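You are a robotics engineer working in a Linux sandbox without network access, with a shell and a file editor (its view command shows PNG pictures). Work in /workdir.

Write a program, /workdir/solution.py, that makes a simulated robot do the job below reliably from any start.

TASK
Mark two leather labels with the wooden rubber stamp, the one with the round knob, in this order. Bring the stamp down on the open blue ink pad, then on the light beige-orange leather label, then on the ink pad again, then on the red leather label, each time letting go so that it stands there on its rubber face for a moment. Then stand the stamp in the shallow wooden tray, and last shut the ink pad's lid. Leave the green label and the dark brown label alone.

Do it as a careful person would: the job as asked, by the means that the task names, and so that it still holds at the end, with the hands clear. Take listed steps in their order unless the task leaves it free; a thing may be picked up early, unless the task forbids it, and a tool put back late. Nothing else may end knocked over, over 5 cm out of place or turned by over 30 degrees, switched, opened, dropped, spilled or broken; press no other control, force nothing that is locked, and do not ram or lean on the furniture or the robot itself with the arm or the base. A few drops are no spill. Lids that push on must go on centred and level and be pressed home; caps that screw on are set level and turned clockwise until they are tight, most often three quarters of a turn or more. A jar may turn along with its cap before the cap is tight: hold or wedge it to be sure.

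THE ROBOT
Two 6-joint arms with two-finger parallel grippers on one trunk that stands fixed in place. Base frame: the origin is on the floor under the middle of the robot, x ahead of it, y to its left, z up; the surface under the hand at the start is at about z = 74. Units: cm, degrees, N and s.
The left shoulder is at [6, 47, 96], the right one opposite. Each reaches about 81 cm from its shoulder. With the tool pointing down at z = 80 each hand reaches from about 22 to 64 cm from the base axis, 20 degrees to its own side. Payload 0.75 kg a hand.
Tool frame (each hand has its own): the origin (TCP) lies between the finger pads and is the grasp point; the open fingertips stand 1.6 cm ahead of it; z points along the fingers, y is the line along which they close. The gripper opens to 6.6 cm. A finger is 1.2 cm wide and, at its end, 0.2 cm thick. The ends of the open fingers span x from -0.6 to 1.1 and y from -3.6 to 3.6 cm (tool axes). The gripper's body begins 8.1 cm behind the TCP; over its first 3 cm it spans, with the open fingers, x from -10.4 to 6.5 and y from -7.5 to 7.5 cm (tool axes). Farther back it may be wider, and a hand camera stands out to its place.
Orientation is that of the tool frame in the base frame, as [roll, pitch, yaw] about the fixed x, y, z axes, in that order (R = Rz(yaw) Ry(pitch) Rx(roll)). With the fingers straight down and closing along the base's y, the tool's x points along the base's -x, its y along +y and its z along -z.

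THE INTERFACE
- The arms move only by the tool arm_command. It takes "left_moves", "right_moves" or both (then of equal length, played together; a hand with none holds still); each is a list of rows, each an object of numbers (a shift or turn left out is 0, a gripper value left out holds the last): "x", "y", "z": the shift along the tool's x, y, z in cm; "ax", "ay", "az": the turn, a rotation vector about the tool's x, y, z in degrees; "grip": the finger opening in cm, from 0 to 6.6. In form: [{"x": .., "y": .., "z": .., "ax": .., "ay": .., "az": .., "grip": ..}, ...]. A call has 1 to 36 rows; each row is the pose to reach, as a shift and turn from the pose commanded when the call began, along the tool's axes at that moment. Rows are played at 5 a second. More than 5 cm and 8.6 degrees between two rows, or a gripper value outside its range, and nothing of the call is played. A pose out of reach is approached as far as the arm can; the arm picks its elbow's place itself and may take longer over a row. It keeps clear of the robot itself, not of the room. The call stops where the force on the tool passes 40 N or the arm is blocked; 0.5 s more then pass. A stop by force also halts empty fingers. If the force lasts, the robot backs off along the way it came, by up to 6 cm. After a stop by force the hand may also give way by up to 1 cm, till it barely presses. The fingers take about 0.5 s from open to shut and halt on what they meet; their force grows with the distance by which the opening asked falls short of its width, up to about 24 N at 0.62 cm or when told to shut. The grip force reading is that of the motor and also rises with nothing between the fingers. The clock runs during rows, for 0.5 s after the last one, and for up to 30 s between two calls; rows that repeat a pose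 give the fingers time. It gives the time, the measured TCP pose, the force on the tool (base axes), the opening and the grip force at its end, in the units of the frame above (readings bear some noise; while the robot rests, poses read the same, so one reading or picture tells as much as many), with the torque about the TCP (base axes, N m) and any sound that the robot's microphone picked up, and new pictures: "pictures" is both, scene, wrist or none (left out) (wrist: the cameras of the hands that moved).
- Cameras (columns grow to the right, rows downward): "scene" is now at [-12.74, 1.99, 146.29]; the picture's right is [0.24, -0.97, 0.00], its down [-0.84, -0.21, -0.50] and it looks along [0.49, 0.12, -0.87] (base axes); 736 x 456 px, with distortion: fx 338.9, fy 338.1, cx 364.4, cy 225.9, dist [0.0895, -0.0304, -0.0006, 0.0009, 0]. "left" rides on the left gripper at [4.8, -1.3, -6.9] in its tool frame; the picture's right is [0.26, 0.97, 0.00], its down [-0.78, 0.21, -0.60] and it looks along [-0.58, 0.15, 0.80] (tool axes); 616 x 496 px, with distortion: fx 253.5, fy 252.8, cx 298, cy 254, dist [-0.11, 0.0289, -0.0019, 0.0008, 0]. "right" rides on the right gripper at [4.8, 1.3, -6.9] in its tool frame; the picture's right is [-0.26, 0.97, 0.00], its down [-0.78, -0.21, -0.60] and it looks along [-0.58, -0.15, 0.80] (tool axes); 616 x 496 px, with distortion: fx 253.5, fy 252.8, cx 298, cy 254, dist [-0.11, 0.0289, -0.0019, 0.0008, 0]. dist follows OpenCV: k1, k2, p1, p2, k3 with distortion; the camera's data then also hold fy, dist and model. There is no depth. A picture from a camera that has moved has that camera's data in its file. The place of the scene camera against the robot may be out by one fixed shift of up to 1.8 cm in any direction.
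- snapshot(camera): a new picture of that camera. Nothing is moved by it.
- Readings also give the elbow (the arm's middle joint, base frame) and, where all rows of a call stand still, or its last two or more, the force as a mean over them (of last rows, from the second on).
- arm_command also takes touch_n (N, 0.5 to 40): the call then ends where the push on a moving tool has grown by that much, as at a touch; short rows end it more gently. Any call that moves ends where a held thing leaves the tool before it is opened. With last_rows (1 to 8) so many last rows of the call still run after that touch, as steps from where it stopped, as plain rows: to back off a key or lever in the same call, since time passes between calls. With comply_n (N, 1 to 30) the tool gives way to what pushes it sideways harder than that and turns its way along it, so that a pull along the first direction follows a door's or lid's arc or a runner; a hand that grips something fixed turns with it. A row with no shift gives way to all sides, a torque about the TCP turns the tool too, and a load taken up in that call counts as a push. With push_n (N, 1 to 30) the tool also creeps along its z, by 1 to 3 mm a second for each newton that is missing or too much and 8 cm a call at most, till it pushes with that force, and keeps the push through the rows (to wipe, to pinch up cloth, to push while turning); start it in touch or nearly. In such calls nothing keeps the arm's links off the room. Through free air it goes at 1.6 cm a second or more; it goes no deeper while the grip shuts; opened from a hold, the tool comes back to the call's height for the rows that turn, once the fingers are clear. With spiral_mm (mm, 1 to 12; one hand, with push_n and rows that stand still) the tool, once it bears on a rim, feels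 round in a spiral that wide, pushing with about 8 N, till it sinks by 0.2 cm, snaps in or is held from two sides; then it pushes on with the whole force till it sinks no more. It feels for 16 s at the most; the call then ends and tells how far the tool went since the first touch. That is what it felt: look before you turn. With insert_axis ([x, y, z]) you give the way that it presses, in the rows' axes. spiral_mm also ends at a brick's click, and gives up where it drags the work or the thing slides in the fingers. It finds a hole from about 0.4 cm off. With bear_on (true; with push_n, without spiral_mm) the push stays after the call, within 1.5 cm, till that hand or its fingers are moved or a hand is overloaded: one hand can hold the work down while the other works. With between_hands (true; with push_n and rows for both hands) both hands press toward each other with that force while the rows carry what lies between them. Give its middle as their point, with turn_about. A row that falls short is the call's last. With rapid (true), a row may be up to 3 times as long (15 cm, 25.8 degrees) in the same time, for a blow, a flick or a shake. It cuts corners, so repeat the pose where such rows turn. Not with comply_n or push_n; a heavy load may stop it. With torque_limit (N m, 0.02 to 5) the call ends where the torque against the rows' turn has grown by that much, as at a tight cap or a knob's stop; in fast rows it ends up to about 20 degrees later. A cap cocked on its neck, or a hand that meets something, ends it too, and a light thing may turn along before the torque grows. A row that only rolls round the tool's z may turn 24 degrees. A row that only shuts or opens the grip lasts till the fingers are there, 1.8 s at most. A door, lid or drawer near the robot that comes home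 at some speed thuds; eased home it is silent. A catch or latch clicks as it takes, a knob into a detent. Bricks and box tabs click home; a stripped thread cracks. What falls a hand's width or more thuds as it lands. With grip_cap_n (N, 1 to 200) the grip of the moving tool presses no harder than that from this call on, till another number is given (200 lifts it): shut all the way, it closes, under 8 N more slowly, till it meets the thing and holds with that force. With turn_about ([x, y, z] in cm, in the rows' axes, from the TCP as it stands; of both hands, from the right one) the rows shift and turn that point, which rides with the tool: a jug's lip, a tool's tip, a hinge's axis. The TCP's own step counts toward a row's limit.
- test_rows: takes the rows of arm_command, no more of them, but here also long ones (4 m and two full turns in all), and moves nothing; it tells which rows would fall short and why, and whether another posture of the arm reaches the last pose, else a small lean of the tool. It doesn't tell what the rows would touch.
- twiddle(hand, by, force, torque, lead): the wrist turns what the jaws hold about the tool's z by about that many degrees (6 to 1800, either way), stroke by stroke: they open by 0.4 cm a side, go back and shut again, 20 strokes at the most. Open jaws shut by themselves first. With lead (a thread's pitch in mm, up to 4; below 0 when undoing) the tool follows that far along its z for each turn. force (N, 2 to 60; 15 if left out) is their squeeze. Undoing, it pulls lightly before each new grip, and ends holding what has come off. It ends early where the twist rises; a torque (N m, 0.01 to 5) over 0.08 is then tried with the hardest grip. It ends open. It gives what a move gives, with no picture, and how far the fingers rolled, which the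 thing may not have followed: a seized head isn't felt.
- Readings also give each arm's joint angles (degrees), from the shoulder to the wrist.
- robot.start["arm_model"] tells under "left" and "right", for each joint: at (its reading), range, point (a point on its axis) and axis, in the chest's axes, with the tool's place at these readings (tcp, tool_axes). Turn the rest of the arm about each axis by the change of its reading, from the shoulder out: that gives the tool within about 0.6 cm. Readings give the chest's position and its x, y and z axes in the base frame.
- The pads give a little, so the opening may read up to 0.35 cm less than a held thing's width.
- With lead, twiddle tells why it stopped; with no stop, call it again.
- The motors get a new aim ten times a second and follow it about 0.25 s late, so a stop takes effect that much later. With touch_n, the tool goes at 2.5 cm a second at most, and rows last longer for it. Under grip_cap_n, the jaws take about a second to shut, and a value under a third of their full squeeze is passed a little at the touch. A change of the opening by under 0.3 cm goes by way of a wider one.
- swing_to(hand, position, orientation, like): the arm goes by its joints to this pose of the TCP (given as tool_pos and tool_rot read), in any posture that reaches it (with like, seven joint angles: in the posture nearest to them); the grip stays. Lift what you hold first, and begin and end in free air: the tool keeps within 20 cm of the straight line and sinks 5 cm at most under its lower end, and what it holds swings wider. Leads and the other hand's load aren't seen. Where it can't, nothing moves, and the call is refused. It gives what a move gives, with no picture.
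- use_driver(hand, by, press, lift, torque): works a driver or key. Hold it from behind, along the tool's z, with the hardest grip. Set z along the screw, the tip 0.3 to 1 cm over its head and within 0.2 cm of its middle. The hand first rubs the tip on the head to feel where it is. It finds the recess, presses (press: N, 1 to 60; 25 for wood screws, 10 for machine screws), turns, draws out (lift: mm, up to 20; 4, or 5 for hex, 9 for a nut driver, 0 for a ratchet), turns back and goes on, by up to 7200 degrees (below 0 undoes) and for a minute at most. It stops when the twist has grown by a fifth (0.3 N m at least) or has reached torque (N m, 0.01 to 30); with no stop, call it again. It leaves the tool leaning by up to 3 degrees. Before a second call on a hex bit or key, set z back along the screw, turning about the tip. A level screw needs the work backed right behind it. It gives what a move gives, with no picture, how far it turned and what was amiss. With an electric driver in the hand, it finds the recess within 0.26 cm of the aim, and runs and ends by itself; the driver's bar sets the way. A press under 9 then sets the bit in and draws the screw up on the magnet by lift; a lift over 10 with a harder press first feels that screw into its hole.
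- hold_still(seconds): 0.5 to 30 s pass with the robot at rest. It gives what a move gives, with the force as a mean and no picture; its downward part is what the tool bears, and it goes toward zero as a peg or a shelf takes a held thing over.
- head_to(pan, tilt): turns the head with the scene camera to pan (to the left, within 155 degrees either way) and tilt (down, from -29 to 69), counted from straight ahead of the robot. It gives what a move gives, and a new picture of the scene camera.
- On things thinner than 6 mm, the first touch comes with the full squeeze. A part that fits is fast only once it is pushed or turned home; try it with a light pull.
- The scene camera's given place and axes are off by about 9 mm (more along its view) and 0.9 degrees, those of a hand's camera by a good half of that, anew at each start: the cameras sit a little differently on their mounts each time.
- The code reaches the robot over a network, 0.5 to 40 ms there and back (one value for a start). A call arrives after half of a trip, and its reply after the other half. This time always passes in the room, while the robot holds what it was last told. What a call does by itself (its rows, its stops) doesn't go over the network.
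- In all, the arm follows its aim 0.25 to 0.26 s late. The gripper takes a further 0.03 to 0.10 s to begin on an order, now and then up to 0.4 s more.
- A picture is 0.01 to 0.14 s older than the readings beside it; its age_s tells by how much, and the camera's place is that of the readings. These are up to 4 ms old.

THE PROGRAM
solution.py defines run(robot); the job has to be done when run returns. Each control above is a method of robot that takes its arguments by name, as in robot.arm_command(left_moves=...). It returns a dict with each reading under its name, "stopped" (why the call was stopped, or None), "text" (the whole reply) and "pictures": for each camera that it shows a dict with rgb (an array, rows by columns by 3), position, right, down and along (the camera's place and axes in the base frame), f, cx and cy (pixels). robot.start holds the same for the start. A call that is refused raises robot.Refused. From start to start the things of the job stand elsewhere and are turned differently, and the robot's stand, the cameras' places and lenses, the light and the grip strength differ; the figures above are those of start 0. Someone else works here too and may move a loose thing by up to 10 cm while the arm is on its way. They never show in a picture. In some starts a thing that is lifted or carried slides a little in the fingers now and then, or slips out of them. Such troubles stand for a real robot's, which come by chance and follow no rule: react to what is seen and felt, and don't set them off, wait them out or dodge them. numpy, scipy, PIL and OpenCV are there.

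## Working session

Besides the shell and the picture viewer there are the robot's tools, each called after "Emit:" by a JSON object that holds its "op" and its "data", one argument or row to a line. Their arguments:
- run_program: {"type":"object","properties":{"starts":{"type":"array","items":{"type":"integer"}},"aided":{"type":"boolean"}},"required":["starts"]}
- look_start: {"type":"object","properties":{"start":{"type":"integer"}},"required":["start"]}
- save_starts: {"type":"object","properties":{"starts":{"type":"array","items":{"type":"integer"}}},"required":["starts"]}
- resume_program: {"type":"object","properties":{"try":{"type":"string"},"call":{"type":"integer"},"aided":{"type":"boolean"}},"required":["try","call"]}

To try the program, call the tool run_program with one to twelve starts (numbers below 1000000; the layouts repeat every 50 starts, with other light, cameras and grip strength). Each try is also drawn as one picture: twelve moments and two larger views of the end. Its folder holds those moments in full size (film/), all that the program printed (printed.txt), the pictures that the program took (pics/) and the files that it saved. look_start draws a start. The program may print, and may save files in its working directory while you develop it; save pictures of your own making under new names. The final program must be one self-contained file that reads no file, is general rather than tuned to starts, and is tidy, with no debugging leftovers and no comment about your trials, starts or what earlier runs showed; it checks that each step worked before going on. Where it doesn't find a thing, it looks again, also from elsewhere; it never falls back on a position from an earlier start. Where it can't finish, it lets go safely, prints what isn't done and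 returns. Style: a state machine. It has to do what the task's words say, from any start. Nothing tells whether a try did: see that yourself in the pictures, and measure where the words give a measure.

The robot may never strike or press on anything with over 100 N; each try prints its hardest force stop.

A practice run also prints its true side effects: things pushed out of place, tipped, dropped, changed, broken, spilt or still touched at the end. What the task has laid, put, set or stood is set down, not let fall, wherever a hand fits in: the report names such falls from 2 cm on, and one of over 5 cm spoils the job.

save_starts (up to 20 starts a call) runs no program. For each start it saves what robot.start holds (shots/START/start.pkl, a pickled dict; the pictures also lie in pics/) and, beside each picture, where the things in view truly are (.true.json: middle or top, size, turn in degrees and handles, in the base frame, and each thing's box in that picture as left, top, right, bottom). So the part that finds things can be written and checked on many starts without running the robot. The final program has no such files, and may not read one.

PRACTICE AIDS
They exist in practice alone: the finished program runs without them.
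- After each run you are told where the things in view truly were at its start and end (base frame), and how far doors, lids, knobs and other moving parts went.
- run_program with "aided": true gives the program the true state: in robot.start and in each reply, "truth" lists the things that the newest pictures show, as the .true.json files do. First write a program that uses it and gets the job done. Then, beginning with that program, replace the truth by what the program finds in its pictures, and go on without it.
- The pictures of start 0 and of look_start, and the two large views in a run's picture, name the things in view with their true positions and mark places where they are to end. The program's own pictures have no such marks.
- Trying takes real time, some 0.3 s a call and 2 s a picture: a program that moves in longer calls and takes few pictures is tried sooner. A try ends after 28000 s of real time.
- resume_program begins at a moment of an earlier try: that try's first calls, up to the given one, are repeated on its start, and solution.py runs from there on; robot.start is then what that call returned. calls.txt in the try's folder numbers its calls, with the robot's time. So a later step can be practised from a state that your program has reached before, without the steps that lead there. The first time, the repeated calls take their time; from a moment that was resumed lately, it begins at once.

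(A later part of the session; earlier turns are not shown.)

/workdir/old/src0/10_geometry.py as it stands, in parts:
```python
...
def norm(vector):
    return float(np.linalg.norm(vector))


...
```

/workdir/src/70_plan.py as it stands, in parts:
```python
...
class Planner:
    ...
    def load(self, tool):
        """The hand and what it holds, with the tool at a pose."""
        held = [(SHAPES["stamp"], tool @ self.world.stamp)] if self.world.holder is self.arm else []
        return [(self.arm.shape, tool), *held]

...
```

Emit:
{"op": "run_program", "data": {
  "starts": [19,21,26,28,34,35,58,60,61,62,65,68],
  "aided": true
}}

```text
start 19: the program ran to its end; ended at 223 s after 171 calls; force stops 0; side effects: none; picture: runs/012_start19/film.png
truly, at the start (base frame, cm): rubber stamp middle [27.4, -0.2, 77.9], turned -43.0 degrees; ink pad middle [41.9, 5.1, 74.6], turned -100.0 degrees; leather label middle [48.1, 25.5, 74.2], turned 123.0 degrees; leather label middle [39.3, -12.6, 74.2], turned -63.0 degrees; label tray top [30.6, 21.6, 74.5], turned -109.0 degrees; ink pad lid middle [47.5, 4.1, 78.7], turned to 115.0 degrees (shut 0.0, open 115.0); leather label middle [31.0, 6.2, 74.2], turned -90.0 degrees; row counter plus key middle [55.6, 26.5, 76.0], slid to -0.0 (shut 0.0, open 0.2); row counter clear key middle [55.6, 23.5, 76.0], slid to -0.0 (shut 0.0, open 0.2); leather label middle [47.0, 36.2, 74.2], turned -90.0 degrees; row counter middle [57.5, 25.2, 74.9], turned -90.0 degrees; label tray middle [30.6, 21.6, 74.7], turned -109.0 degrees; pale yarn ball middle [59.0, 42.8, 78.0], turned -90.0 degrees; mobile phone middle [59.5, 12.7, 74.4], turned -73.0 degrees; crochet hook middle [74.5, 25.2, 82.4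], turned 136.0 degrees; pale yarn ball middle [68.4, 40.0, 78.0], turned -90.0 degrees
truly, at the end (base frame, cm): rubber stamp middle [31.0, 21.6, 78.4], turned -60.0 degrees; ink pad middle [41.9, 5.1, 74.6], turned -99.0 degrees; leather label middle [48.1, 25.5, 74.2], turned 123.0 degrees; leather label middle [39.3, -12.6, 74.2], turned -63.0 degrees; label tray top [30.6, 21.6, 74.5], turned -109.0 degrees; ink pad lid middle [41.7, 5.1, 75.5], turned to -0.0 degrees (shut 0.0, open 115.0); leather label middle [47.0, 36.2, 74.2], turned -90.0 degrees; stitch chart middle [38.5, 63.2, 74.0], its own corners [[30.5, 70.5, 74.0], [30.6, 55.9, 74.0], [46.4, 56.0, 74.0], [46.3, 70.6, 74.0]], 100% lying open; pale yarn ball middle [59.0, 42.8, 78.0], turned -90.0 degrees; label tray middle [30.6, 21.6, 74.7], turned -109.0 degrees; bead bowl middle [58.0, -39.0, 76.6], turned -90.0 degrees; yarn scale tare button middle [53.8, -61.4, 75.9], slid to -0.0 (shut 0.0, open 0.2); mottled yarn ball middle [61.4, 51.6, 78.3], turned -90.0 degrees; crochet hook middle [39.5, 72.7, 75.4], turned -8.0 degrees; yarn ball middle [39.5, 77.0, 78.8], turned -90.0 degrees; row counter plus key middle [55.6, 26.5, 76.0], slid to -0.0 (shut 0.0, open 0.2)
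truly, parts that move: ink pad lid turns from 0 (shut) to 115 (open) degrees: 115 at the start, -0 to 115 on the way, -0 at the end; row counter plus key slides from 0 (shut) to 2 (open) mm: -0 at the start, -0 to -0 on the way, -0 at the end; row counter clear key slides from 0 (shut) to 2 (open) mm: -0 at the start, -0 to -0 on the way, -0 at the end; yarn scale tare button slides from 0 (shut) to 2 (open) mm: -0 at the start, -0 to -0 on the way, -0 at the end
The stamp stood on the pad.
The stamp stood on the beige label.
The stamp stood on the pad.
The stamp stood on the red label.
The stamp stood on the tray.
The lid is shut, and the job is done.
looks 49 calls 171 real 315

start 21: the program ran to its end; ended at 225 s after 169 calls; force stops 0; side effects: none; picture: runs/012_start21/film.png
truly, at the start (base frame, cm): rubber stamp middle [30.7, -5.0, 77.9], turned -121.0 degrees; ink pad middle [34.4, 9.6, 74.6], turned -3.0 degrees; leather label middle [40.4, 29.2, 74.2], turned -65.0 degrees; leather label middle [48.7, -10.3, 74.2], turned 9.0 degrees; label tray top [28.5, 26.3, 74.5], turned -30.0 degrees; ink pad lid middle [34.7, 15.3, 78.7], turned to 115.0 degrees (shut 0.0, open 115.0); row counter plus key middle [50.6, 27.6, 76.0], slid to -0.0 (shut 0.0, open 0.2); row counter clear key middle [50.6, 24.6, 76.0], slid to -0.0 (shut 0.0, open 0.2); pale yarn ball middle [54.0, 42.8, 78.0], turned -90.0 degrees; row counter middle [52.5, 26.3, 74.9], turned -90.0 degrees; leather label middle [42.0, 37.3, 74.2], turned -90.0 degrees; pale yarn ball middle [63.4, 40.0, 78.0], turned -90.0 degrees; crochet hook middle [70.0, 29.8, 82.5], turned 6.0 degrees; crochet hook middle [69.5, 26.3, 82.4], turned 136.0 degrees; mottled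 yarn ball middle [56.3, 51.6, 78.3], turned -90.0 degrees; leather label middle [26.0, 7.3, 74.2], turned -90.0 degrees
truly, at the end (base frame, cm): rubber stamp middle [28.8, 26.2, 78.4], turned 154.0 degrees; ink pad middle [34.4, 9.6, 74.6], turned -3.0 degrees; leather label middle [40.4, 29.2, 74.2], turned -65.0 degrees; leather label middle [48.7, -10.3, 74.2], turned 9.0 degrees; label tray top [28.5, 26.3, 74.5], turned -30.0 degrees; ink pad lid middle [34.4, 9.4, 75.5], turned to -0.0 degrees (shut 0.0, open 115.0); leather label middle [42.0, 37.3, 74.2], turned -90.0 degrees; pale yarn ball middle [54.0, 42.8, 78.0], turned -90.0 degrees; stitch chart middle [33.4, 63.2, 74.0], its own corners [[25.5, 70.5, 74.0], [25.6, 55.9, 74.0], [41.4, 56.0, 74.0], [41.3, 70.6, 74.0]], 100% lying open; mottled yarn ball middle [56.3, 51.6, 78.3], turned -90.0 degrees; bead bowl middle [53.0, -39.0, 76.6], turned -90.0 degrees; label tray middle [28.5, 26.3, 74.7], turned -30.0 degrees; yarn scale tare button middle [48.8, -61.4, 75.9], slid to -0.0 (shut 0.0, open 0.2); row counter plus key middle [50.6, 27.6, 76.0], slid to -0.0 (shut 0.0, open 0.2); crochet hook middle [34.5, 72.7, 75.4], turned -8.0 degrees; row counter middle [52.5, 26.3, 74.9], turned -90.0 degrees
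truly, parts that move: ink pad lid turns from 0 (shut) to 115 (open) degrees: 115 at the start, -0 to 115 on the way, -0 at the end; row counter plus key slides from 0 (shut) to 2 (open) mm: -0 at the start, -0 to -0 on the way, -0 at the end; row counter clear key slides from 0 (shut) to 2 (open) mm: -0 at the start, -0 to -0 on the way, -0 at the end; yarn scale tare button slides from 0 (shut) to 2 (open) mm: -0 at the start, -0 to -0 on the way, -0 at the end; winder zero key slides from 0 (shut) to 2 (open) mm: -0 at the start, -0 to -0 on the way, -0 at the end
The stamp stood on the pad.
The stamp stood on the beige label.
The stamp stood on the pad.
The stamp stood on the red label.
The stamp stood on the tray.
The lid is shut, and the job is done.
looks 49 calls 169 real 316

start 26: the program ran to its end; ended at 235 s after 178 calls; force stops 0; side effects: none; picture: runs/012_start26/film.png
truly, at the start (base frame, cm): rubber stamp middle [30.5, -4.5, 77.9], turned 174.0 degrees; ink pad middle [40.0, 0.7, 74.6], turned 72.0 degrees; leather label middle [41.5, 25.1, 74.2], turned 158.0 degrees; leather label middle [39.0, -22.4, 74.2], turned 136.0 degrees; label tray top [29.6, 21.9, 74.5], turned -30.0 degrees; ink pad lid middle [34.6, 2.4, 78.7], turned to 115.0 degrees (shut 0.0, open 115.0); leather label middle [42.7, 33.0, 74.2], turned -90.0 degrees; row counter plus key middle [51.3, 23.3, 76.0], slid to -0.0 (shut 0.0, open 0.2); label tray middle [29.6, 21.9, 74.7], turned -30.0 degrees; row counter clear key middle [51.3, 20.3, 76.0], slid to -0.0 (shut 0.0, open 0.2); row counter middle [53.2, 22.0, 74.9], turned -90.0 degrees; leather label middle [26.7, 3.0, 74.2], turned -90.0 degrees; care card middle [52.2, -5.0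, 74.0], turned -103.0 degrees; mobile phone middle [55.2, 9.5, 74.4], turned -73.0 degrees; pale yarn ball middle [59.0, 42.8, 78.0], turned -90.0 degrees; crochet hook middle [70.2, 22.0, 82.4], turned 136.0 degrees
truly, at the end (base frame, cm): rubber stamp middle [29.7, 22.1, 78.4], turned -12.0 degrees; ink pad middle [40.0, 0.7, 74.6], turned 72.0 degrees; leather label middle [41.5, 25.1, 74.2], turned 158.0 degrees; leather label middle [39.0, -22.4, 74.2], turned 136.0 degrees; label tray top [29.6, 21.9, 74.5], turned -30.0 degrees; ink pad lid middle [40.2, 0.6, 75.5], turned to -0.0 degrees (shut 0.0, open 115.0); leather label middle [42.7, 33.0, 74.2], turned -90.0 degrees; stitch chart middle [38.5, 63.2, 74.0], its own corners [[30.5, 70.5, 74.0], [30.6, 55.9, 74.0], [46.4, 56.0, 74.0], [46.3, 70.6, 74.0]], 100% lying open; pale yarn ball middle [59.0, 42.8, 78.0], turned -90.0 degrees; bead bowl middle [58.0, -39.0, 76.6], turned -90.0 degrees; label tray middle [29.6, 21.9, 74.7], turned -30.0 degrees; yarn scale tare button middle [53.8, -61.4, 75.9], slid to -0.0 (shut 0.0, open 0.2); mottled yarn ball middle [61.4, 51.6, 78.3], turned -90.0 degrees; crochet hook middle [39.5, 72.7, 75.4], turned -8.0 degrees; row counter plus key middle [51.3, 23.3, 76.0], slid to -0.0 (shut 0.0, open 0.2); yarn ball middle [39.5, 77.0, 78.8], turned -90.0 degrees
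truly, parts that move: ink pad lid turns from 0 (shut) to 115 (open) degrees: 115 at the start, -0 to 115 on the way, -0 at the end; row counter plus key slides from 0 (shut) to 2 (open) mm: -0 at the start, -0 to -0 on the way, -0 at the end; row counter clear key slides from 0 (shut) to 2 (open) mm: -0 at the start, -0 to -0 on the way, -0 at the end; yarn scale tare button slides from 0 (shut) to 2 (open) mm: -0 at the start, -0 to -0 on the way, -0 at the end
The stamp stood on the pad.
The stamp stood on the beige label.
The stamp stood on the pad.
The stamp stood on the red label.
The stamp stood on the tray.
The lid is shut, and the job is done.
looks 51 calls 178 real 340

start 28: the program ran to its end; ended at 235 s after 183 calls; force stops 0; side effects: none; picture: runs/012_start28/film.png
truly, at the start (base frame, cm): rubber stamp middle [36.1, -17.7, 77.9], turned 6.0 degrees; ink pad middle [39.6, 3.0, 74.6], turned 80.0 degrees; leather label middle [46.3, 21.0, 74.2], turned 107.0 degrees; leather label middle [46.7, -16.7, 74.2], turned -27.0 degrees; label tray top [33.7, 21.0, 74.5], turned -60.0 degrees; ink pad lid middle [34.0, 4.0, 78.7], turned to 115.0 degrees (shut 0.0, open 115.0); label tray middle [33.7, 21.0, 74.7], turned -60.0 degrees; row counter clear key middle [52.4, 20.3, 76.0], slid to -0.0 (shut 0.0, open 0.2); row counter plus key middle [52.4, 23.3, 76.0], slid to -0.0 (shut 0.0, open 0.2); leather label middle [27.8, 3.0, 74.2], turned -90.0 degrees; leather label middle [43.8, 33.0, 74.2], turned -90.0 degrees; row counter middle [54.3, 22.0, 74.9], turned -90.0 degrees; care card middle [53.3, -5.0, 74.0], turned -103.0 degrees; mobile phone middle [56.3, 9.5, 74.4], turned -73.0 degrees; crochet hook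 middle [71.3, 22.0, 82.4], turned 136.0 degrees; pale yarn ball middle [59.0, 42.8, 78.0], turned -90.0 degrees
truly, at the end (base frame, cm): rubber stamp middle [34.0, 21.0, 78.4], turned 121.0 degrees; ink pad middle [39.6, 3.0, 74.6], turned 80.0 degrees; leather label middle [46.3, 21.0, 74.2], turned 107.0 degrees; leather label middle [46.7, -16.7, 74.2], turned -27.0 degrees; label tray top [33.7, 21.0, 74.5], turned -60.0 degrees; ink pad lid middle [39.8, 3.0, 75.5], turned to -0.0 degrees (shut 0.0, open 115.0); leather label middle [43.8, 33.0, 74.2], turned -90.0 degrees; stitch chart middle [38.4, 63.2, 74.0], its own corners [[30.5, 70.5, 74.0], [30.6, 55.9, 74.0], [46.4, 56.0, 74.0], [46.3, 70.6, 74.0]], 100% lying open; pale yarn ball middle [59.0, 42.8, 78.0], turned -90.0 degrees; label tray middle [33.7, 21.0, 74.7], turned -60.0 degrees; bead bowl middle [58.0, -39.0, 76.6], turned -90.0 degrees; yarn scale tare button middle [53.8, -61.4, 75.9], slid to -0.0 (shut 0.0, open 0.2); mottled yarn ball middle [61.3, 51.6, 78.3], turned -90.0 degrees; crochet hook middle [39.5, 72.7, 75.4], turned -8.0 degrees; row counter plus key middle [52.4, 23.3, 76.0], slid to -0.0 (shut 0.0, open 0.2); yarn ball middle [39.5, 77.0, 78.8], turned -90.0 degrees
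truly, parts that move: ink pad lid turns from 0 (shut) to 115 (open) degrees: 115 at the start, -0 to 115 on the way, -0 at the end; row counter clear key slides from 0 (shut) to 2 (open) mm: -0 at the start, -0 to -0 on the way, -0 at the end; row counter plus key slides from 0 (shut) to 2 (open) mm: -0 at the start, -0 to -0 on the way, -0 at the end; yarn scale tare button slides from 0 (shut) to 2 (open) mm: -0 at the start, -0 to -0 on the way, -0 at the end
The stamp stood on the pad.
The stamp stood on the beige label.
The stamp stood on the pad.
The stamp stood on the red label.
The stamp stood on the tray.
The lid is shut, and the job is done.
looks 51 calls 183 real 317

start 34: the program ran to its end; ended at 251 s after 187 calls; force stops 0; side effects: none; picture: runs/012_start34/film.png
truly, at the start (base frame, cm): rubber stamp middle [34.3, -5.0, 77.9], turned -112.0 degrees; ink pad middle [39.4, 8.8, 74.6], turned -43.0 degrees; leather label middle [46.4, 18.6, 74.2], turned 18.0 degrees; leather label middle [59.4, -12.2, 74.2], turned -15.0 degrees; label tray top [29.8, 28.0, 74.5], turned -63.0 degrees; ink pad lid middle [43.3, 13.0, 78.7], turned to 115.0 degrees (shut 0.0, open 115.0); label tray middle [29.8, 28.0, 74.7], turned -63.0 degrees; leather label middle [31.0, 5.8, 74.2], turned -90.0 degrees; leather label middle [47.0, 35.8, 74.2], turned -90.0 degrees; row counter plus key middle [55.6, 26.1, 76.0], slid to -0.0 (shut 0.0, open 0.2); row counter clear key middle [55.6, 23.1, 76.0], slid to -0.0 (shut 0.0, open 0.2); row counter middle [57.5, 24.8, 74.9], turned -90.0 degrees; pale yarn ball middle [59.0, 42.8, 78.0], turned -90.0 degrees; care card middle [56.5, -2.2, 74.0], turned -103.0 degrees; mobile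 phone middle [59.5, 12.3, 74.4], turned -73.0 degrees; pale yarn ball middle [68.4, 40.0, 78.0], turned -90.0 degrees
truly, at the end (base frame, cm): rubber stamp middle [29.2, 27.5, 78.4], turned 103.0 degrees; ink pad middle [39.4, 8.8, 74.6], turned -43.0 degrees; leather label middle [46.4, 18.6, 74.2], turned 18.0 degrees; leather label middle [59.4, -12.2, 74.2], turned -15.0 degrees; label tray top [29.8, 28.0, 74.5], turned -63.0 degrees; ink pad lid middle [39.3, 8.6, 75.5], turned to -0.0 degrees (shut 0.0, open 115.0); leather label middle [47.0, 35.8, 74.2], turned -90.0 degrees; label tray middle [29.8, 28.0, 74.7], turned -63.0 degrees; stitch chart middle [38.4, 63.2, 74.0], its own corners [[30.5, 70.5, 74.0], [30.6, 55.9, 74.0], [46.4, 56.0, 74.0], [46.3, 70.6, 74.0]], 100% lying open; pale yarn ball middle [59.0, 42.8, 78.0], turned -90.0 degrees; bead bowl middle [58.0, -39.0, 76.6], turned -90.0 degrees; yarn scale tare button middle [53.8, -61.4, 75.9], slid to -0.0 (shut 0.0, open 0.2); mottled yarn ball middle [61.3, 51.6, 78.3], turned -90.0 degrees; crochet hook middle [39.5, 72.7, 75.4], turned -8.0 degrees; yarn ball middle [39.5, 77.0, 78.8], turned -90.0 degrees; row counter plus key middle [55.6, 26.1, 76.0], slid to -0.0 (shut 0.0, open 0.2)
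truly, parts that move: ink pad lid turns from 0 (shut) to 115 (open) degrees: 115 at the start, -0 to 115 on the way, -0 at the end; row counter plus key slides from 0 (shut) to 2 (open) mm: -0 at the start, -0 to -0 on the way, -0 at the end; row counter clear key slides from 0 (shut) to 2 (open) mm: -0 at the start, -0 to -0 on the way, -0 at the end; yarn scale tare button slides from 0 (shut) to 2 (open) mm: -0 at the start, -0 to -0 on the way, -0 at the end; press ram slides from 0 (shut) to 50 (open) mm: -0 at the start, -0 to -0 on the way, -0 at the end
The stamp stood on the pad.
The stamp stood on the beige label.
The stamp stood on the pad.
The stamp stood on the red label.
The stamp stood on the tray.
The lid is shut, and the job is done.
looks 49 calls 187 real 332

start 35: the program ran to its end; ended at 218 s after 186 calls; force stops 0; side effects: none; picture: runs/012_start35/film.png
truly, at the start (base frame, cm): rubber stamp middle [41.6, 0.1, 77.9], turned 90.0 degrees; ink pad middle [39.0, 10.9, 74.6], turned 111.0 degrees; leather label middle [49.7, 25.8, 74.2], turned -72.0 degrees; leather label middle [40.3, -16.8, 74.2], turned 49.0 degrees; label tray top [32.2, 27.0, 74.5], turned 88.0 degrees; ink pad lid middle [33.7, 8.9, 78.7], turned to 115.0 degrees (shut 0.0, open 115.0); leather label middle [31.0, 9.5, 74.2], turned -90.0 degrees; leather label middle [47.0, 39.5, 74.2], turned -90.0 degrees; pale yarn ball middle [59.0, 42.8, 78.0], turned -90.0 degrees; row counter plus key middle [55.6, 29.8, 76.0], slid to -0.0 (shut 0.0, open 0.2); row counter clear key middle [55.6, 26.8, 76.0], slid to -0.0 (shut 0.0, open 0.2); label tray middle [32.2, 27.0, 74.7], turned 88.0 degrees; care card middle [56.5, 1.5, 74.0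], turned -103.0 degrees; mottled yarn ball middle [61.3, 51.6, 78.3], turned -90.0 degrees; row counter middle [57.5, 28.5, 74.9], turned -90.0 degrees; pale yarn ball middle [68.4, 40.0, 78.0], turned -90.0 degrees
truly, at the end (base frame, cm): rubber stamp middle [33.5, 26.8, 78.4], turned 109.0 degrees; ink pad middle [39.0, 10.9, 74.6], turned 111.0 degrees; leather label middle [49.7, 25.8, 74.2], turned -72.0 degrees; leather label middle [40.3, -16.8, 74.2], turned 49.0 degrees; label tray top [32.2, 27.0, 74.5], turned 88.0 degrees; ink pad lid middle [39.2, 11.0, 75.5], turned to -0.0 degrees (shut 0.0, open 115.0); leather label middle [47.0, 39.5, 74.2], turned -90.0 degrees; stitch chart middle [38.4, 63.2, 74.0], its own corners [[30.5, 70.5, 74.0], [30.6, 55.9, 74.0], [46.4, 56.0, 74.0], [46.3, 70.6, 74.0]], 100% lying open; label tray middle [32.2, 27.0, 74.7], turned 88.0 degrees; pale yarn ball middle [59.0, 42.8, 78.0], turned -90.0 degrees; bead bowl middle [58.0, -39.0, 76.6], turned -90.0 degrees; yarn scale tare button middle [53.8, -61.4, 75.9], slid to -0.0 (shut 0.0, open 0.2); mottled yarn ball middle [61.3, 51.6, 78.3], turned -90.0 degrees; row counter plus key middle [55.6, 29.8, 76.0], slid to -0.0 (shut 0.0, open 0.2); crochet hook middle [39.5, 72.7, 75.4], turned -8.0 degrees; row counter clear key middle [55.6, 26.8, 76.0], slid to -0.0 (shut 0.0, open 0.2)
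truly, parts that move: ink pad lid turns from 0 (shut) to 115 (open) degrees: 115 at the start, -0 to 115 on the way, -0 at the end; row counter plus key slides from 0 (shut) to 2 (open) mm: -0 at the start, -0 to -0 on the way, -0 at the end; row counter clear key slides from 0 (shut) to 2 (open) mm: -0 at the start, -0 to -0 on the way, -0 at the end; yarn scale tare button slides from 0 (shut) to 2 (open) mm: -0 at the start, -0 to -0 on the way, -0 at the end
The stamp stood on the pad.
The stamp stood on the beige label.
The stamp stood on the pad.
The stamp stood on the red label.
The stamp stood on the tray.
The lid is shut, and the job is done.
looks 52 calls 186 real 303

start 58: the program ran to its end; ended at 233 s after 182 calls; force stops 0; side effects: none; picture: runs/012_start58/film.png
truly, at the start (base frame, cm): rubber stamp middle [42.8, -14.2, 77.9], turned 120.0 degrees; ink pad middle [39.8, 10.1, 74.6], turned 130.0 degrees; leather label middle [47.0, 26.1, 74.2], turned 100.0 degrees; leather label middle [49.7, -8.1, 74.2], turned -87.0 degrees; label tray top [28.8, 28.4, 74.5], turned 12.0 degrees; ink pad lid middle [35.4, 6.4, 78.7], turned to 115.0 degrees (shut 0.0, open 115.0); label tray middle [28.8, 28.4, 74.7], turned 12.0 degrees; yarn scale middle [63.0, -57.0, 74.9], turned -97.0 degrees; row counter clear key middle [55.6, 26.3, 76.0], slid to -0.0 (shut 0.0, open 0.2); row counter plus key middle [55.6, 29.3, 76.0], slid to -0.0 (shut 0.0, open 0.2); leather label middle [47.0, 39.0, 74.2], turned -90.0 degrees; row counter middle [57.5, 28.0, 74.9], turned -90.0 degrees; felt pressing mat middle [64.0, -89.5, 74.6], turned -90.0 degrees; leather label middle [31.0, 9.0, 74.2], turned -90.0 degrees; mobile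 phone middle [59.5, 15.5, 74.4], turned -73.0 degrees; pale yarn ball middle [59.0, 42.8, 78.0], turned -90.0 degrees
truly, at the end (base frame, cm): rubber stamp middle [29.0, 28.3, 78.4], turned 67.0 degrees; ink pad middle [39.8, 10.1, 74.6], turned 130.0 degrees; leather label middle [47.0, 26.1, 74.2], turned 100.0 degrees; leather label middle [49.7, -8.1, 74.2], turned -87.0 degrees; label tray top [28.8, 28.4, 74.5], turned 12.0 degrees; ink pad lid middle [40.0, 10.2, 75.5], turned to -0.0 degrees (shut 0.0, open 115.0); leather label middle [47.0, 39.0, 74.2], turned -90.0 degrees; label tray middle [28.8, 28.4, 74.7], turned 12.0 degrees; stitch chart middle [38.5, 63.2, 74.0], its own corners [[30.5, 70.5, 74.0], [30.6, 55.9, 74.0], [46.4, 56.0, 74.0], [46.3, 70.6, 74.0]], 100% lying open; pale yarn ball middle [59.0, 42.8, 78.0], turned -90.0 degrees; mottled yarn ball middle [61.4, 51.6, 78.3], turned -90.0 degrees; row counter plus key middle [55.6, 29.3, 76.0], slid to -0.0 (shut 0.0, open 0.2); bead bowl middle [58.0, -39.0, 76.6], turned -90.0 degrees; yarn scale tare button middle [53.8, -61.4, 75.9], slid to -0.0 (shut 0.0, open 0.2); crochet hook middle [39.5, 72.7, 75.4], turned -8.0 degrees; yarn ball middle [39.5, 77.0, 78.8], turned -90.0 degrees
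truly, parts that move: ink pad lid turns from 0 (shut) to 115 (open) degrees: 115 at the start, -0 to 115 on the way, -0 at the end; row counter clear key slides from 0 (shut) to 2 (open) mm: -0 at the start, -0 to -0 on the way, -0 at the end; row counter plus key slides from 0 (shut) to 2 (open) mm: -0 at the start, -0 to -0 on the way, -0 at the end; yarn scale tare button slides from 0 (shut) to 2 (open) mm: -0 at the start, -0 to -0 on the way, -0 at the end
The stamp stood on the pad.
The stamp stood on the beige label.
The stamp stood on the pad.
The stamp stood on the red label.
The stamp stood on the tray.
The lid is shut, and the job is done.
looks 49 calls 182 real 318

start 60: the program ran to its end; ended at 193 s after 164 calls; force stops 0; side effects: none; picture: runs/012_start60/film.png
truly, at the start (base frame, cm): rubber stamp middle [30.6, -10.5, 77.9], turned 154.0 degrees; ink pad middle [31.8, 9.3, 74.6], turned 118.0 degrees; leather label middle [35.8, 26.6, 74.2], turned 14.0 degrees; leather label middle [25.0, -1.3, 74.2], turned 32.0 degrees; label tray top [27.1, 34.4, 74.5], turned -88.0 degrees; ink pad lid middle [26.8, 6.6, 78.7], turned to 115.0 degrees (shut 0.0, open 115.0); leather label middle [18.8, 8.0, 74.2], turned -90.0 degrees; care card middle [44.3, 0.0, 74.0], turned -103.0 degrees; row counter plus key middle [43.4, 28.3, 76.0], slid to -0.0 (shut 0.0, open 0.2); mobile phone middle [47.3, 14.5, 74.4], turned -73.0 degrees; row counter clear key middle [43.4, 25.3, 76.0], slid to -0.0 (shut 0.0, open 0.2); row counter middle [45.3, 27.0, 74.9], turned -90.0 degrees; leather label middle [34.8, 38.0, 74.2], turned -90.0 degrees; crochet hook middle [62.8, 30.5, 82.5], turned 9.0 degrees; crochet hook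 middle [62.3, 27.0, 82.4], turned 136.0 degrees; label tray middle [27.1, 34.4, 74.7], turned -88.0 degrees
truly, at the end (base frame, cm): rubber stamp middle [26.9, 34.4, 78.4], turned 94.0 degrees; ink pad middle [31.8, 9.3, 74.6], turned 118.0 degrees; leather label middle [35.8, 26.6, 74.2], turned 14.0 degrees; leather label middle [25.1, -1.6, 74.2], turned 33.0 degrees; label tray top [27.1, 34.4, 74.5], turned -88.0 degrees; ink pad lid middle [32.0, 9.4, 75.5], turned to -0.0 degrees (shut 0.0, open 115.0); leather label middle [34.8, 38.0, 74.2], turned -90.0 degrees; label tray middle [27.1, 34.4, 74.7], turned -88.0 degrees; pale yarn ball middle [54.0, 47.8, 78.0], turned -90.0 degrees; yarn scale tare button middle [48.8, -56.4, 75.9], slid to -0.0 (shut 0.0, open 0.2); row counter plus key middle [43.4, 28.3, 76.0], slid to -0.0 (shut 0.0, open 0.2); row counter clear key middle [43.4, 25.3, 76.0], slid to -0.0 (shut 0.0, open 0.2); row counter middle [45.3, 27.0, 74.9], turned -90.0 degrees; mottled yarn ball middle [56.4, 56.6, 78.3], turned -90.0 degrees; bead bowl middle [53.0, -34.0, 76.6], turned -90.0 degrees; stitch chart middle [33.5, 68.2, 74.0], its own corners [[25.5, 75.5, 74.0], [25.6, 60.9, 74.0], [41.4, 61.0, 74.0], [41.3, 75.6, 74.0]], 100% lying open
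truly, parts that move: ink pad lid turns from 0 (shut) to 115 (open) degrees: 115 at the start, -0 to 115 on the way, -0 at the end; row counter plus key slides from 0 (shut) to 2 (open) mm: -0 at the start, -0 to -0 on the way, -0 at the end; row counter clear key slides from 0 (shut) to 2 (open) mm: -0 at the start, -0 to -0 on the way, -0 at the end; yarn scale tare button slides from 0 (shut) to 2 (open) mm: -0 at the start, -0 to -0 on the way, -0 at the end
The stamp stood on the pad.
The stamp stood on the beige label.
The stamp stood on the pad.
The stamp stood on the red label.
The stamp stood on the tray.
The lid is shut, and the job is done.
looks 48 calls 164 real 280

start 61: the program ran to its end; ended at 224 s after 175 calls; force stops 0; side effects: none; picture: runs/012_start61/film.png
truly, at the start (base frame, cm): rubber stamp middle [26.4, -9.0, 77.9], turned 110.0 degrees; ink pad middle [32.5, 5.0, 74.6], turned -159.0 degrees; leather label middle [40.9, 30.0, 74.2], turned 71.0 degrees; leather label middle [38.8, -12.2, 74.2], turned -88.0 degrees; label tray top [27.8, 23.6, 74.5], turned 0.0 degrees; ink pad lid middle [34.6, -0.3, 78.7], turned to 115.0 degrees (shut 0.0, open 115.0); leather label middle [23.3, 8.0, 74.2], turned -90.0 degrees; row counter clear key middle [47.9, 25.3, 76.0], slid to -0.0 (shut 0.0, open 0.2); label tray middle [27.8, 23.6, 74.7], turned 0.0 degrees; row counter plus key middle [47.9, 28.3, 76.0], slid to -0.0 (shut 0.0, open 0.2); care card middle [48.8, 0.0, 74.0], turned -103.0 degrees; row counter middle [49.8, 27.0, 74.9], turned -90.0 degrees; leather label middle [39.3, 38.0, 74.2], turned -90.0 degrees; mobile phone middle [51.8, 14.5, 74.4], turned -73.0 degrees; granny square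 middle [55.0, -18.0, 74.3], its own corners [[47.1, -15.0, 74.3], [52.0, -25.9, 74.3], [62.9, -21.1, 74.3], [58.0, -10.1, 74.3]], 100% lying open; crochet hook middle [66.8, 27.0, 82.4], turned 136.0 degrees
truly, at the end (base frame, cm): rubber stamp middle [28.0, 23.4, 78.4], turned 10.0 degrees; ink pad middle [32.5, 5.0, 74.6], turned -159.0 degrees; leather label middle [40.9, 30.0, 74.2], turned 71.0 degrees; leather label middle [38.8, -12.2, 74.2], turned -88.0 degrees; label tray top [27.8, 23.6, 74.5], turned 0.0 degrees; ink pad lid middle [32.4, 5.2, 75.5], turned to -0.0 degrees (shut 0.0, open 115.0); leather label middle [39.3, 38.0, 74.2], turned -90.0 degrees; pale yarn ball middle [54.0, 47.8, 78.0], turned -90.0 degrees; yarn scale tare button middle [48.8, -56.4, 75.9], slid to -0.0 (shut 0.0, open 0.2); row counter plus key middle [47.9, 28.3, 76.0], slid to -0.0 (shut 0.0, open 0.2); bead bowl middle [53.0, -34.0, 76.6], turned -90.0 degrees; mottled yarn ball middle [56.4, 56.6, 78.3], turned -90.0 degrees; stitch chart middle [33.5, 68.2, 74.0], its own corners [[25.5, 75.5, 74.0], [25.6, 60.9, 74.0], [41.4, 61.0, 74.0], [41.3, 75.6, 74.0]], 100% lying open; label tray middle [27.8, 23.6, 74.7], turned 0.0 degrees; row counter middle [49.8, 27.0, 74.9], turned -90.0 degrees; yarn scale middle [58.0, -52.0, 74.9], turned -97.0 degrees
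truly, parts that move: ink pad lid turns from 0 (shut) to 115 (open) degrees: 115 at the start, -0 to 115 on the way, -0 at the end; row counter clear key slides from 0 (shut) to 2 (open) mm: -0 at the start, -0 to -0 on the way, -0 at the end; row counter plus key slides from 0 (shut) to 2 (open) mm: -0 at the start, -0 to -0 on the way, -0 at the end; yarn scale tare button slides from 0 (shut) to 2 (open) mm: -0 at the start, -0 to -0 on the way, -0 at the end
The stamp stood on the pad.
The stamp stood on the beige label.
The stamp stood on the pad.
The stamp stood on the red label.
The stamp stood on the tray.
The lid is shut, and the job is done.
looks 46 calls 175 real 300

start 62: the program ran to its end; ended at 219 s after 176 calls; force stops 0; side effects: none; picture: runs/012_start62/film.png
truly, at the start (base frame, cm): rubber stamp middle [29.5, -7.3, 77.9], turned -167.0 degrees; ink pad middle [35.4, 11.6, 74.6], turned 115.0 degrees; leather label middle [44.9, 33.6, 74.2], turned -80.0 degrees; leather label middle [54.3, -5.5, 74.2], turned 27.0 degrees; label tray top [32.5, 31.2, 74.5], turned -67.0 degrees; ink pad lid middle [30.3, 9.1, 78.7], turned to 115.0 degrees (shut 0.0, open 115.0); care card middle [51.5, 5.1, 74.0], turned -103.0 degrees; leather label middle [26.0, 13.1, 74.2], turned -90.0 degrees; label tray middle [32.5, 31.2, 74.7], turned -67.0 degrees; row counter clear key middle [50.6, 30.4, 76.0], slid to -0.0 (shut 0.0, open 0.2); row counter plus key middle [50.6, 33.4, 76.0], slid to -0.0 (shut 0.0, open 0.2); granny square middle [55.0, -18.0, 74.3], its own corners [[47.1, -15.0, 74.3], [52.0, -25.9, 74.3], [62.9, -21.1, 74.3], [58.0, -10.1, 74.3]], 100% lying open; leather label middle [42.0, 43.1,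 74.2], turned -90.0 degrees; row counter middle [52.5, 32.1, 74.9], turned -90.0 degrees; mobile phone middle [54.5, 19.6, 74.4], turned -73.0 degrees; pale yarn ball middle [54.0, 47.8, 78.0], turned -90.0 degrees
truly, at the end (base frame, cm): rubber stamp middle [33.5, 31.4, 78.4], turned -46.0 degrees; ink pad middle [35.4, 11.6, 74.6], turned 115.0 degrees; leather label middle [45.1, 33.5, 74.2], turned -79.0 degrees; leather label middle [54.3, -5.5, 74.2], turned 27.0 degrees; label tray top [32.5, 31.2, 74.5], turned -67.0 degrees; ink pad lid middle [35.6, 11.7, 75.5], turned to -0.0 degrees (shut 0.0, open 115.0); leather label middle [42.0, 43.1, 74.2], turned -90.0 degrees; label tray middle [32.5, 31.2, 74.7], turned -67.0 degrees; pale yarn ball middle [54.0, 47.8, 78.0], turned -90.0 degrees; yarn scale tare button middle [48.8, -56.4, 75.9], slid to -0.0 (shut 0.0, open 0.2); row counter plus key middle [50.6, 33.4, 76.0], slid to -0.0 (shut 0.0, open 0.2); bead bowl middle [53.0, -34.0, 76.6], turned -90.0 degrees; row counter clear key middle [50.6, 30.4, 76.0], slid to -0.0 (shut 0.0, open 0.2); mottled yarn ball middle [56.4, 56.6, 78.3], turned -90.0 degrees; stitch chart middle [33.5, 68.2, 74.0], its own corners [[25.5, 75.5, 74.0], [25.6, 60.9, 74.0], [41.4, 61.0, 74.0], [41.3, 75.6, 74.0]], 100% lying open; row counter middle [52.5, 32.1, 74.9], turned -90.0 degrees
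truly, parts that move: ink pad lid turns from 0 (shut) to 115 (open) degrees: 115 at the start, -0 to 115 on the way, -0 at the end; row counter clear key slides from 0 (shut) to 2 (open) mm: -0 at the start, -0 to -0 on the way, -0 at the end; row counter plus key slides from 0 (shut) to 2 (open) mm: -0 at the start, -0 to -0 on the way, -0 at the end; yarn scale tare button slides from 0 (shut) to 2 (open) mm: -0 at the start, -0 to -0 on the way, -0 at the end; winder zero key slides from 0 (shut) to 2 (open) mm: -0 at the start, -0 to -0 on the way, -0 at the end
The stamp stood on the pad.
The stamp stood on the beige label.
The stamp stood on the pad.
The stamp stood on the red label.
The stamp stood on the tray.
The lid is shut, and the job is done.
looks 50 calls 176 real 309

start 65: the program ran to its end; ended at 263 s after 186 calls; force stops 0; side effects: none; picture: runs/012_start65/film.png
truly, at the start (base frame, cm): rubber stamp middle [34.5, -21.4, 77.9], turned -103.0 degrees; ink pad middle [39.5, 5.3, 74.6], turned -8.0 degrees; leather label middle [48.3, 23.3, 74.2], turned -161.0 degrees; leather label middle [42.3, -21.2, 74.2], turned -75.0 degrees; label tray top [33.0, 19.8, 74.5], turned 112.0 degrees; ink pad lid middle [40.3, 10.9, 78.7], turned to 115.0 degrees (shut 0.0, open 115.0); label tray middle [33.0, 19.8, 74.7], turned 112.0 degrees; leather label middle [31.0, 5.0, 74.2], turned -90.0 degrees; row counter clear key middle [55.6, 22.3, 76.0], slid to -0.0 (shut 0.0, open 0.2); row counter plus key middle [55.6, 25.3, 76.0], slid to -0.0 (shut 0.0, open 0.2); leather label middle [47.0, 35.0, 74.2], turned -90.0 degrees; row counter middle [57.5, 24.0, 74.9], turned -90.0 degrees; care card middle [56.5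, -3.0, 74.0], turned -103.0 degrees; mobile phone middle [59.5, 11.5, 74.4], turned -73.0 degrees; granny square middle [60.0, -28.0, 74.3], its own corners [[52.1, -25.0, 74.3], [57.0, -35.9, 74.3], [67.9, -31.1, 74.3], [63.0, -20.1, 74.3]], 100% lying open; pale yarn ball middle [59.0, 37.8, 78.0], turned -90.0 degrees
truly, at the end (base frame, cm): rubber stamp middle [32.3, 19.5, 78.4], turned -62.0 degrees; ink pad middle [39.5, 5.3, 74.6], turned -8.0 degrees; leather label middle [48.3, 23.3, 74.2], turned -161.0 degrees; leather label middle [42.3, -21.2, 74.2], turned -75.0 degrees; label tray top [33.0, 19.8, 74.5], turned 112.0 degrees; ink pad lid middle [39.5, 5.1, 75.5], turned to -0.0 degrees (shut 0.0, open 115.0); stitch chart middle [38.5, 58.2, 74.0], its own corners [[30.5, 65.5, 74.0], [30.6, 50.9, 74.0], [46.4, 51.0, 74.0], [46.3, 65.6, 74.0]], 100% lying open; leather label middle [47.0, 35.0, 74.2], turned -90.0 degrees; crochet hook middle [39.5, 67.7, 75.4], turned -8.0 degrees; bead bowl middle [58.0, -44.0, 76.6], turned -90.0 degrees; yarn ball middle [39.5, 72.0, 78.8], turned -90.0 degrees; pale yarn ball middle [59.0, 37.8, 78.0], turned -90.0 degrees; label tray middle [33.0, 19.8, 74.7], turned 112.0 degrees; mottled yarn ball middle [61.4, 46.6, 78.3], turned -90.0 degrees; stoneware plate middle [39.7, 72.1, 75.3], turned -90.0 degrees; yarn scale tare button middle [53.8, -66.4, 75.9], slid to -0.0 (shut 0.0, open 0.2)
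truly, parts that move: ink pad lid turns from 0 (shut) to 115 (open) degrees: 115 at the start, -0 to 115 on the way, -0 at the end; row counter clear key slides from 0 (shut) to 2 (open) mm: -0 at the start, -0 to -0 on the way, -0 at the end; row counter plus key slides from 0 (shut) to 2 (open) mm: -0 at the start, -0 to -0 on the way, -0 at the end; yarn scale tare button slides from 0 (shut) to 2 (open) mm: -0 at the start, -0 to -0 on the way, -0 at the end
The stamp stood on the pad.
The stamp stood on the beige label.
The stamp stood on the pad.
The stamp stood on the red label.
The stamp stood on the tray.
The lid is shut, and the job is done.
looks 53 calls 186 real 358

start 68: the program ran to its end; ended at 259 s after 194 calls; force stops 0; side effects: none; picture: runs/012_start68/film.png
truly, at the start (base frame, cm): rubber stamp middle [44.9, -9.5, 77.9], turned 56.0 degrees; ink pad middle [38.7, 6.8, 74.6], turned 124.0 degrees; leather label middle [43.3, 26.7, 74.2], turned 110.0 degrees; leather label middle [36.6, -22.0, 74.2], turned -21.0 degrees; label tray top [34.8, 25.2, 74.5], turned -94.0 degrees; ink pad lid middle [34.0, 3.6, 78.7], turned to 115.0 degrees (shut 0.0, open 115.0); leather label middle [29.0, 3.0, 74.2], turned -90.0 degrees; label tray middle [34.8, 25.2, 74.7], turned -94.0 degrees; row counter plus key middle [53.6, 23.3, 76.0], slid to -0.0 (shut 0.0, open 0.2); row counter clear key middle [53.6, 20.3, 76.0], slid to -0.0 (shut 0.0, open 0.2); leather label middle [45.0, 33.0, 74.2], turned -90.0 degrees; row counter middle [55.5, 22.0, 74.9], turned -90.0 degrees; care card middle [54.5, -5.0, 74.0], turned -103.0 degrees; mobile phone middle [57.5, 9.5, 74.4], turned -73.0 degrees; crochet hook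 middle [72.5, 22.0, 82.4], turned 136.0 degrees; crochet hook middle [73.0, 25.5, 82.5], turned 9.0 degrees
truly, at the end (base frame, cm): rubber stamp middle [35.9, 24.8, 78.4], turned 106.0 degrees; ink pad middle [38.7, 6.8, 74.6], turned 124.0 degrees; leather label middle [43.3, 26.7, 74.2], turned 110.0 degrees; leather label middle [36.6, -22.0, 74.2], turned -21.0 degrees; label tray top [34.8, 25.2, 74.5], turned -94.0 degrees; ink pad lid middle [38.9, 6.9, 75.5], turned to -0.0 degrees (shut 0.0, open 115.0); leather label middle [45.0, 33.0, 74.2], turned -90.0 degrees; stitch chart middle [43.4, 63.2, 74.0], its own corners [[35.5, 70.5, 74.0], [35.6, 55.9, 74.0], [51.4, 56.0, 74.0], [51.3, 70.6, 74.0]], 100% lying open; label tray middle [34.8, 25.2, 74.7], turned -94.0 degrees; pale yarn ball middle [64.0, 42.8, 78.0], turned -90.0 degrees; crochet hook middle [44.5, 72.7, 75.4], turned -8.0 degrees; row counter plus key middle [53.6, 23.3, 76.0], slid to -0.0 (shut 0.0, open 0.2); yarn scale tare button middle [58.8, -61.4, 75.9], slid to -0.0 (shut 0.0, open 0.2); bead bowl middle [63.0, -39.0, 76.6], turned -90.0 degrees; yarn ball middle [44.5, 77.0, 78.8], turned -90.0 degrees; mottled yarn ball middle [66.3, 51.6, 78.3], turned -90.0 degrees
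truly, parts that move: ink pad lid turns from 0 (shut) to 115 (open) degrees: 115 at the start, -0 to 115 on the way, -0 at the end; row counter plus key slides from 0 (shut) to 2 (open) mm: -0 at the start, -0 to -0 on the way, -0 at the end; row counter clear key slides from 0 (shut) to 2 (open) mm: -0 at the start, -0 to -0 on the way, -0 at the end; yarn scale tare button slides from 0 (shut) to 2 (open) mm: -0 at the start, -0 to -0 on the way, -0 at the end
The stamp stood on the pad.
The stamp stood on the beige label.
The stamp stood on the pad.
The stamp stood on the red label.
The stamp stood on the tray.
The lid is shut, and the job is done.
looks 52 calls 194 real 356
```

```bash
cd /workdir && python sm.py 12
```

```text
19 | p 0.2/0.2 y5, b 0.1/0.1 y-1, p 0.1/0.1 y1, r 0.2/0.1 y-0, t 0.3/0.4 y50  
21 | p 0.4/0.4 y-0, b 0.2/0.1 y-0, p 0.1/0.1 y-0, r 0.1/0.1 y0, t 0.3/0.3 y4  
26 | p 0.5/0.5 y-6, b 0.1/0.1 y0, p 0.1/0.1 y0, r 0.3/0.2 y0, t 0.3/0.2 y17  
28 | p 0.3/0.4 y0, b 0.2/0.1 y-0, p 0.5/0.5 y1, r 0.2/0.2 y-0, t 0.3/0.3 y0 | HO 
34 | p 0.1/0.1 y0, b 0.1/0.1 y0, p 0.2/0.2 y0, r 0.2/0.1 y0, t 0.8/0.8 y-14 | HO 
35 | p 0.1/0.1 y-0, b 0.1/0.1 y-0, p 0.2/0.2 y-0, r 0.0/0.1 y-0, t 1.5/1.3 y21 | HO 
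58 | p 1.0/0.9 y5, b 0.2/0.3 y0, p 0.3/0.4 y-1, r 0.2/0.2 y-0, t 0.2/0.2 y55  
60 | p 0.3/0.3 y0, b 0.1/0.1 y0, p 0.3/0.3 y-0, r 0.1/0.2 y0, t 0.3/0.2 y3  
61 | p 0.3/0.3 y5, b 0.5/0.4 y0, p 0.2/0.2 y0, r 0.2/0.1 y-0, t 0.2/0.3 y12  
62 | p 0.2/0.2 y0, b 0.3/0.1 y0, p 0.2/0.2 y-0, r 0.1/0.1 y-1, t 1.1/1.0 y21 | HO 
65 | p 0.2/0.2 y2, b 0.1/0.2 y0, p 0.3/0.2 y0, r 0.4/0.4 y-0, t 0.7/0.8 y6  
68 | p 0.7/0.6 y-6, b 0.1/0.0 y-0, p 0.2/0.2 y0, r 0.3/0.3 y-0, t 1.4/1.2 y20 | HO 
```

```bash
cd /workdir && python - <<'E'
import glob,pickle,numpy as np
for d in sorted(glob.glob('runs/01[12]_*')):
    G=pickle.load(open(d+'/log.pkl','rb')); last=None; ev=[]; lh=None
    for i,l in enumerate(G['looks']):
        st=[t for t in l['truth'] or [] if t['name']=='rubber stamp']
        if l['holder']: last=None; continue
        if st:
            c=np.array(st[0]['centre'])
            if last is not None and np.linalg.norm(c-last)>.25: ev.append((i,(c-last).round(1).tolist()))
            last=c
    w=[r[s+'_gripper_width'] for c,k,r in G['calls'] for s in('left','right') if r.get(s+'_gripper_force',0)>10 and 1<r[s+'_gripper_width']<4]
    f=[r[s+'_gripper_force'] for c,k,r in G['calls'] for s in('left','right') if r.get(s+'_gripper_force',0)>10]
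    print(d[5:],ev,min(w),max(w),np.median(f).round(),end=' | ')
E
```

```text
011_start14 [(28, [0.4, 0.2, 0.0])] 2.59 2.88 27.0 | 011_start16 [] 2.61 2.9 33.0 | 011_start17 [] 2.64 2.7 25.0 | 011_start2 [] 2.7 2.87 30.0 | 011_start5 [] 2.66 2.79 33.0 | 011_start6 [] 2.68 2.9 21.0 | 011_start7 [] 2.7 2.81 24.0 | 011_start9 [] 2.65 2.79 28.0 | 012_start19 [] 2.64 2.93 33.0 | 012_start21 [] 2.59 2.73 33.0 | 012_start26 [] 2.66 2.8 25.0 | 012_start28 [] 2.61 2.89 33.0 | 012_start34 [] 2.67 2.89 25.0 | 012_start35 [] 2.63 2.87 33.0 | 012_start58 [] 2.65 2.91 25.0 | 012_start60 [] 2.68 2.74 23.0 | 012_start61 [] 2.66 2.74 24.0 | 012_start62 [] 2.67 2.93 21.0 | 012_start65 [] 2.67 2.77 33.0 | 012_start68 [] 2.63 2.92 33.0 | 
```

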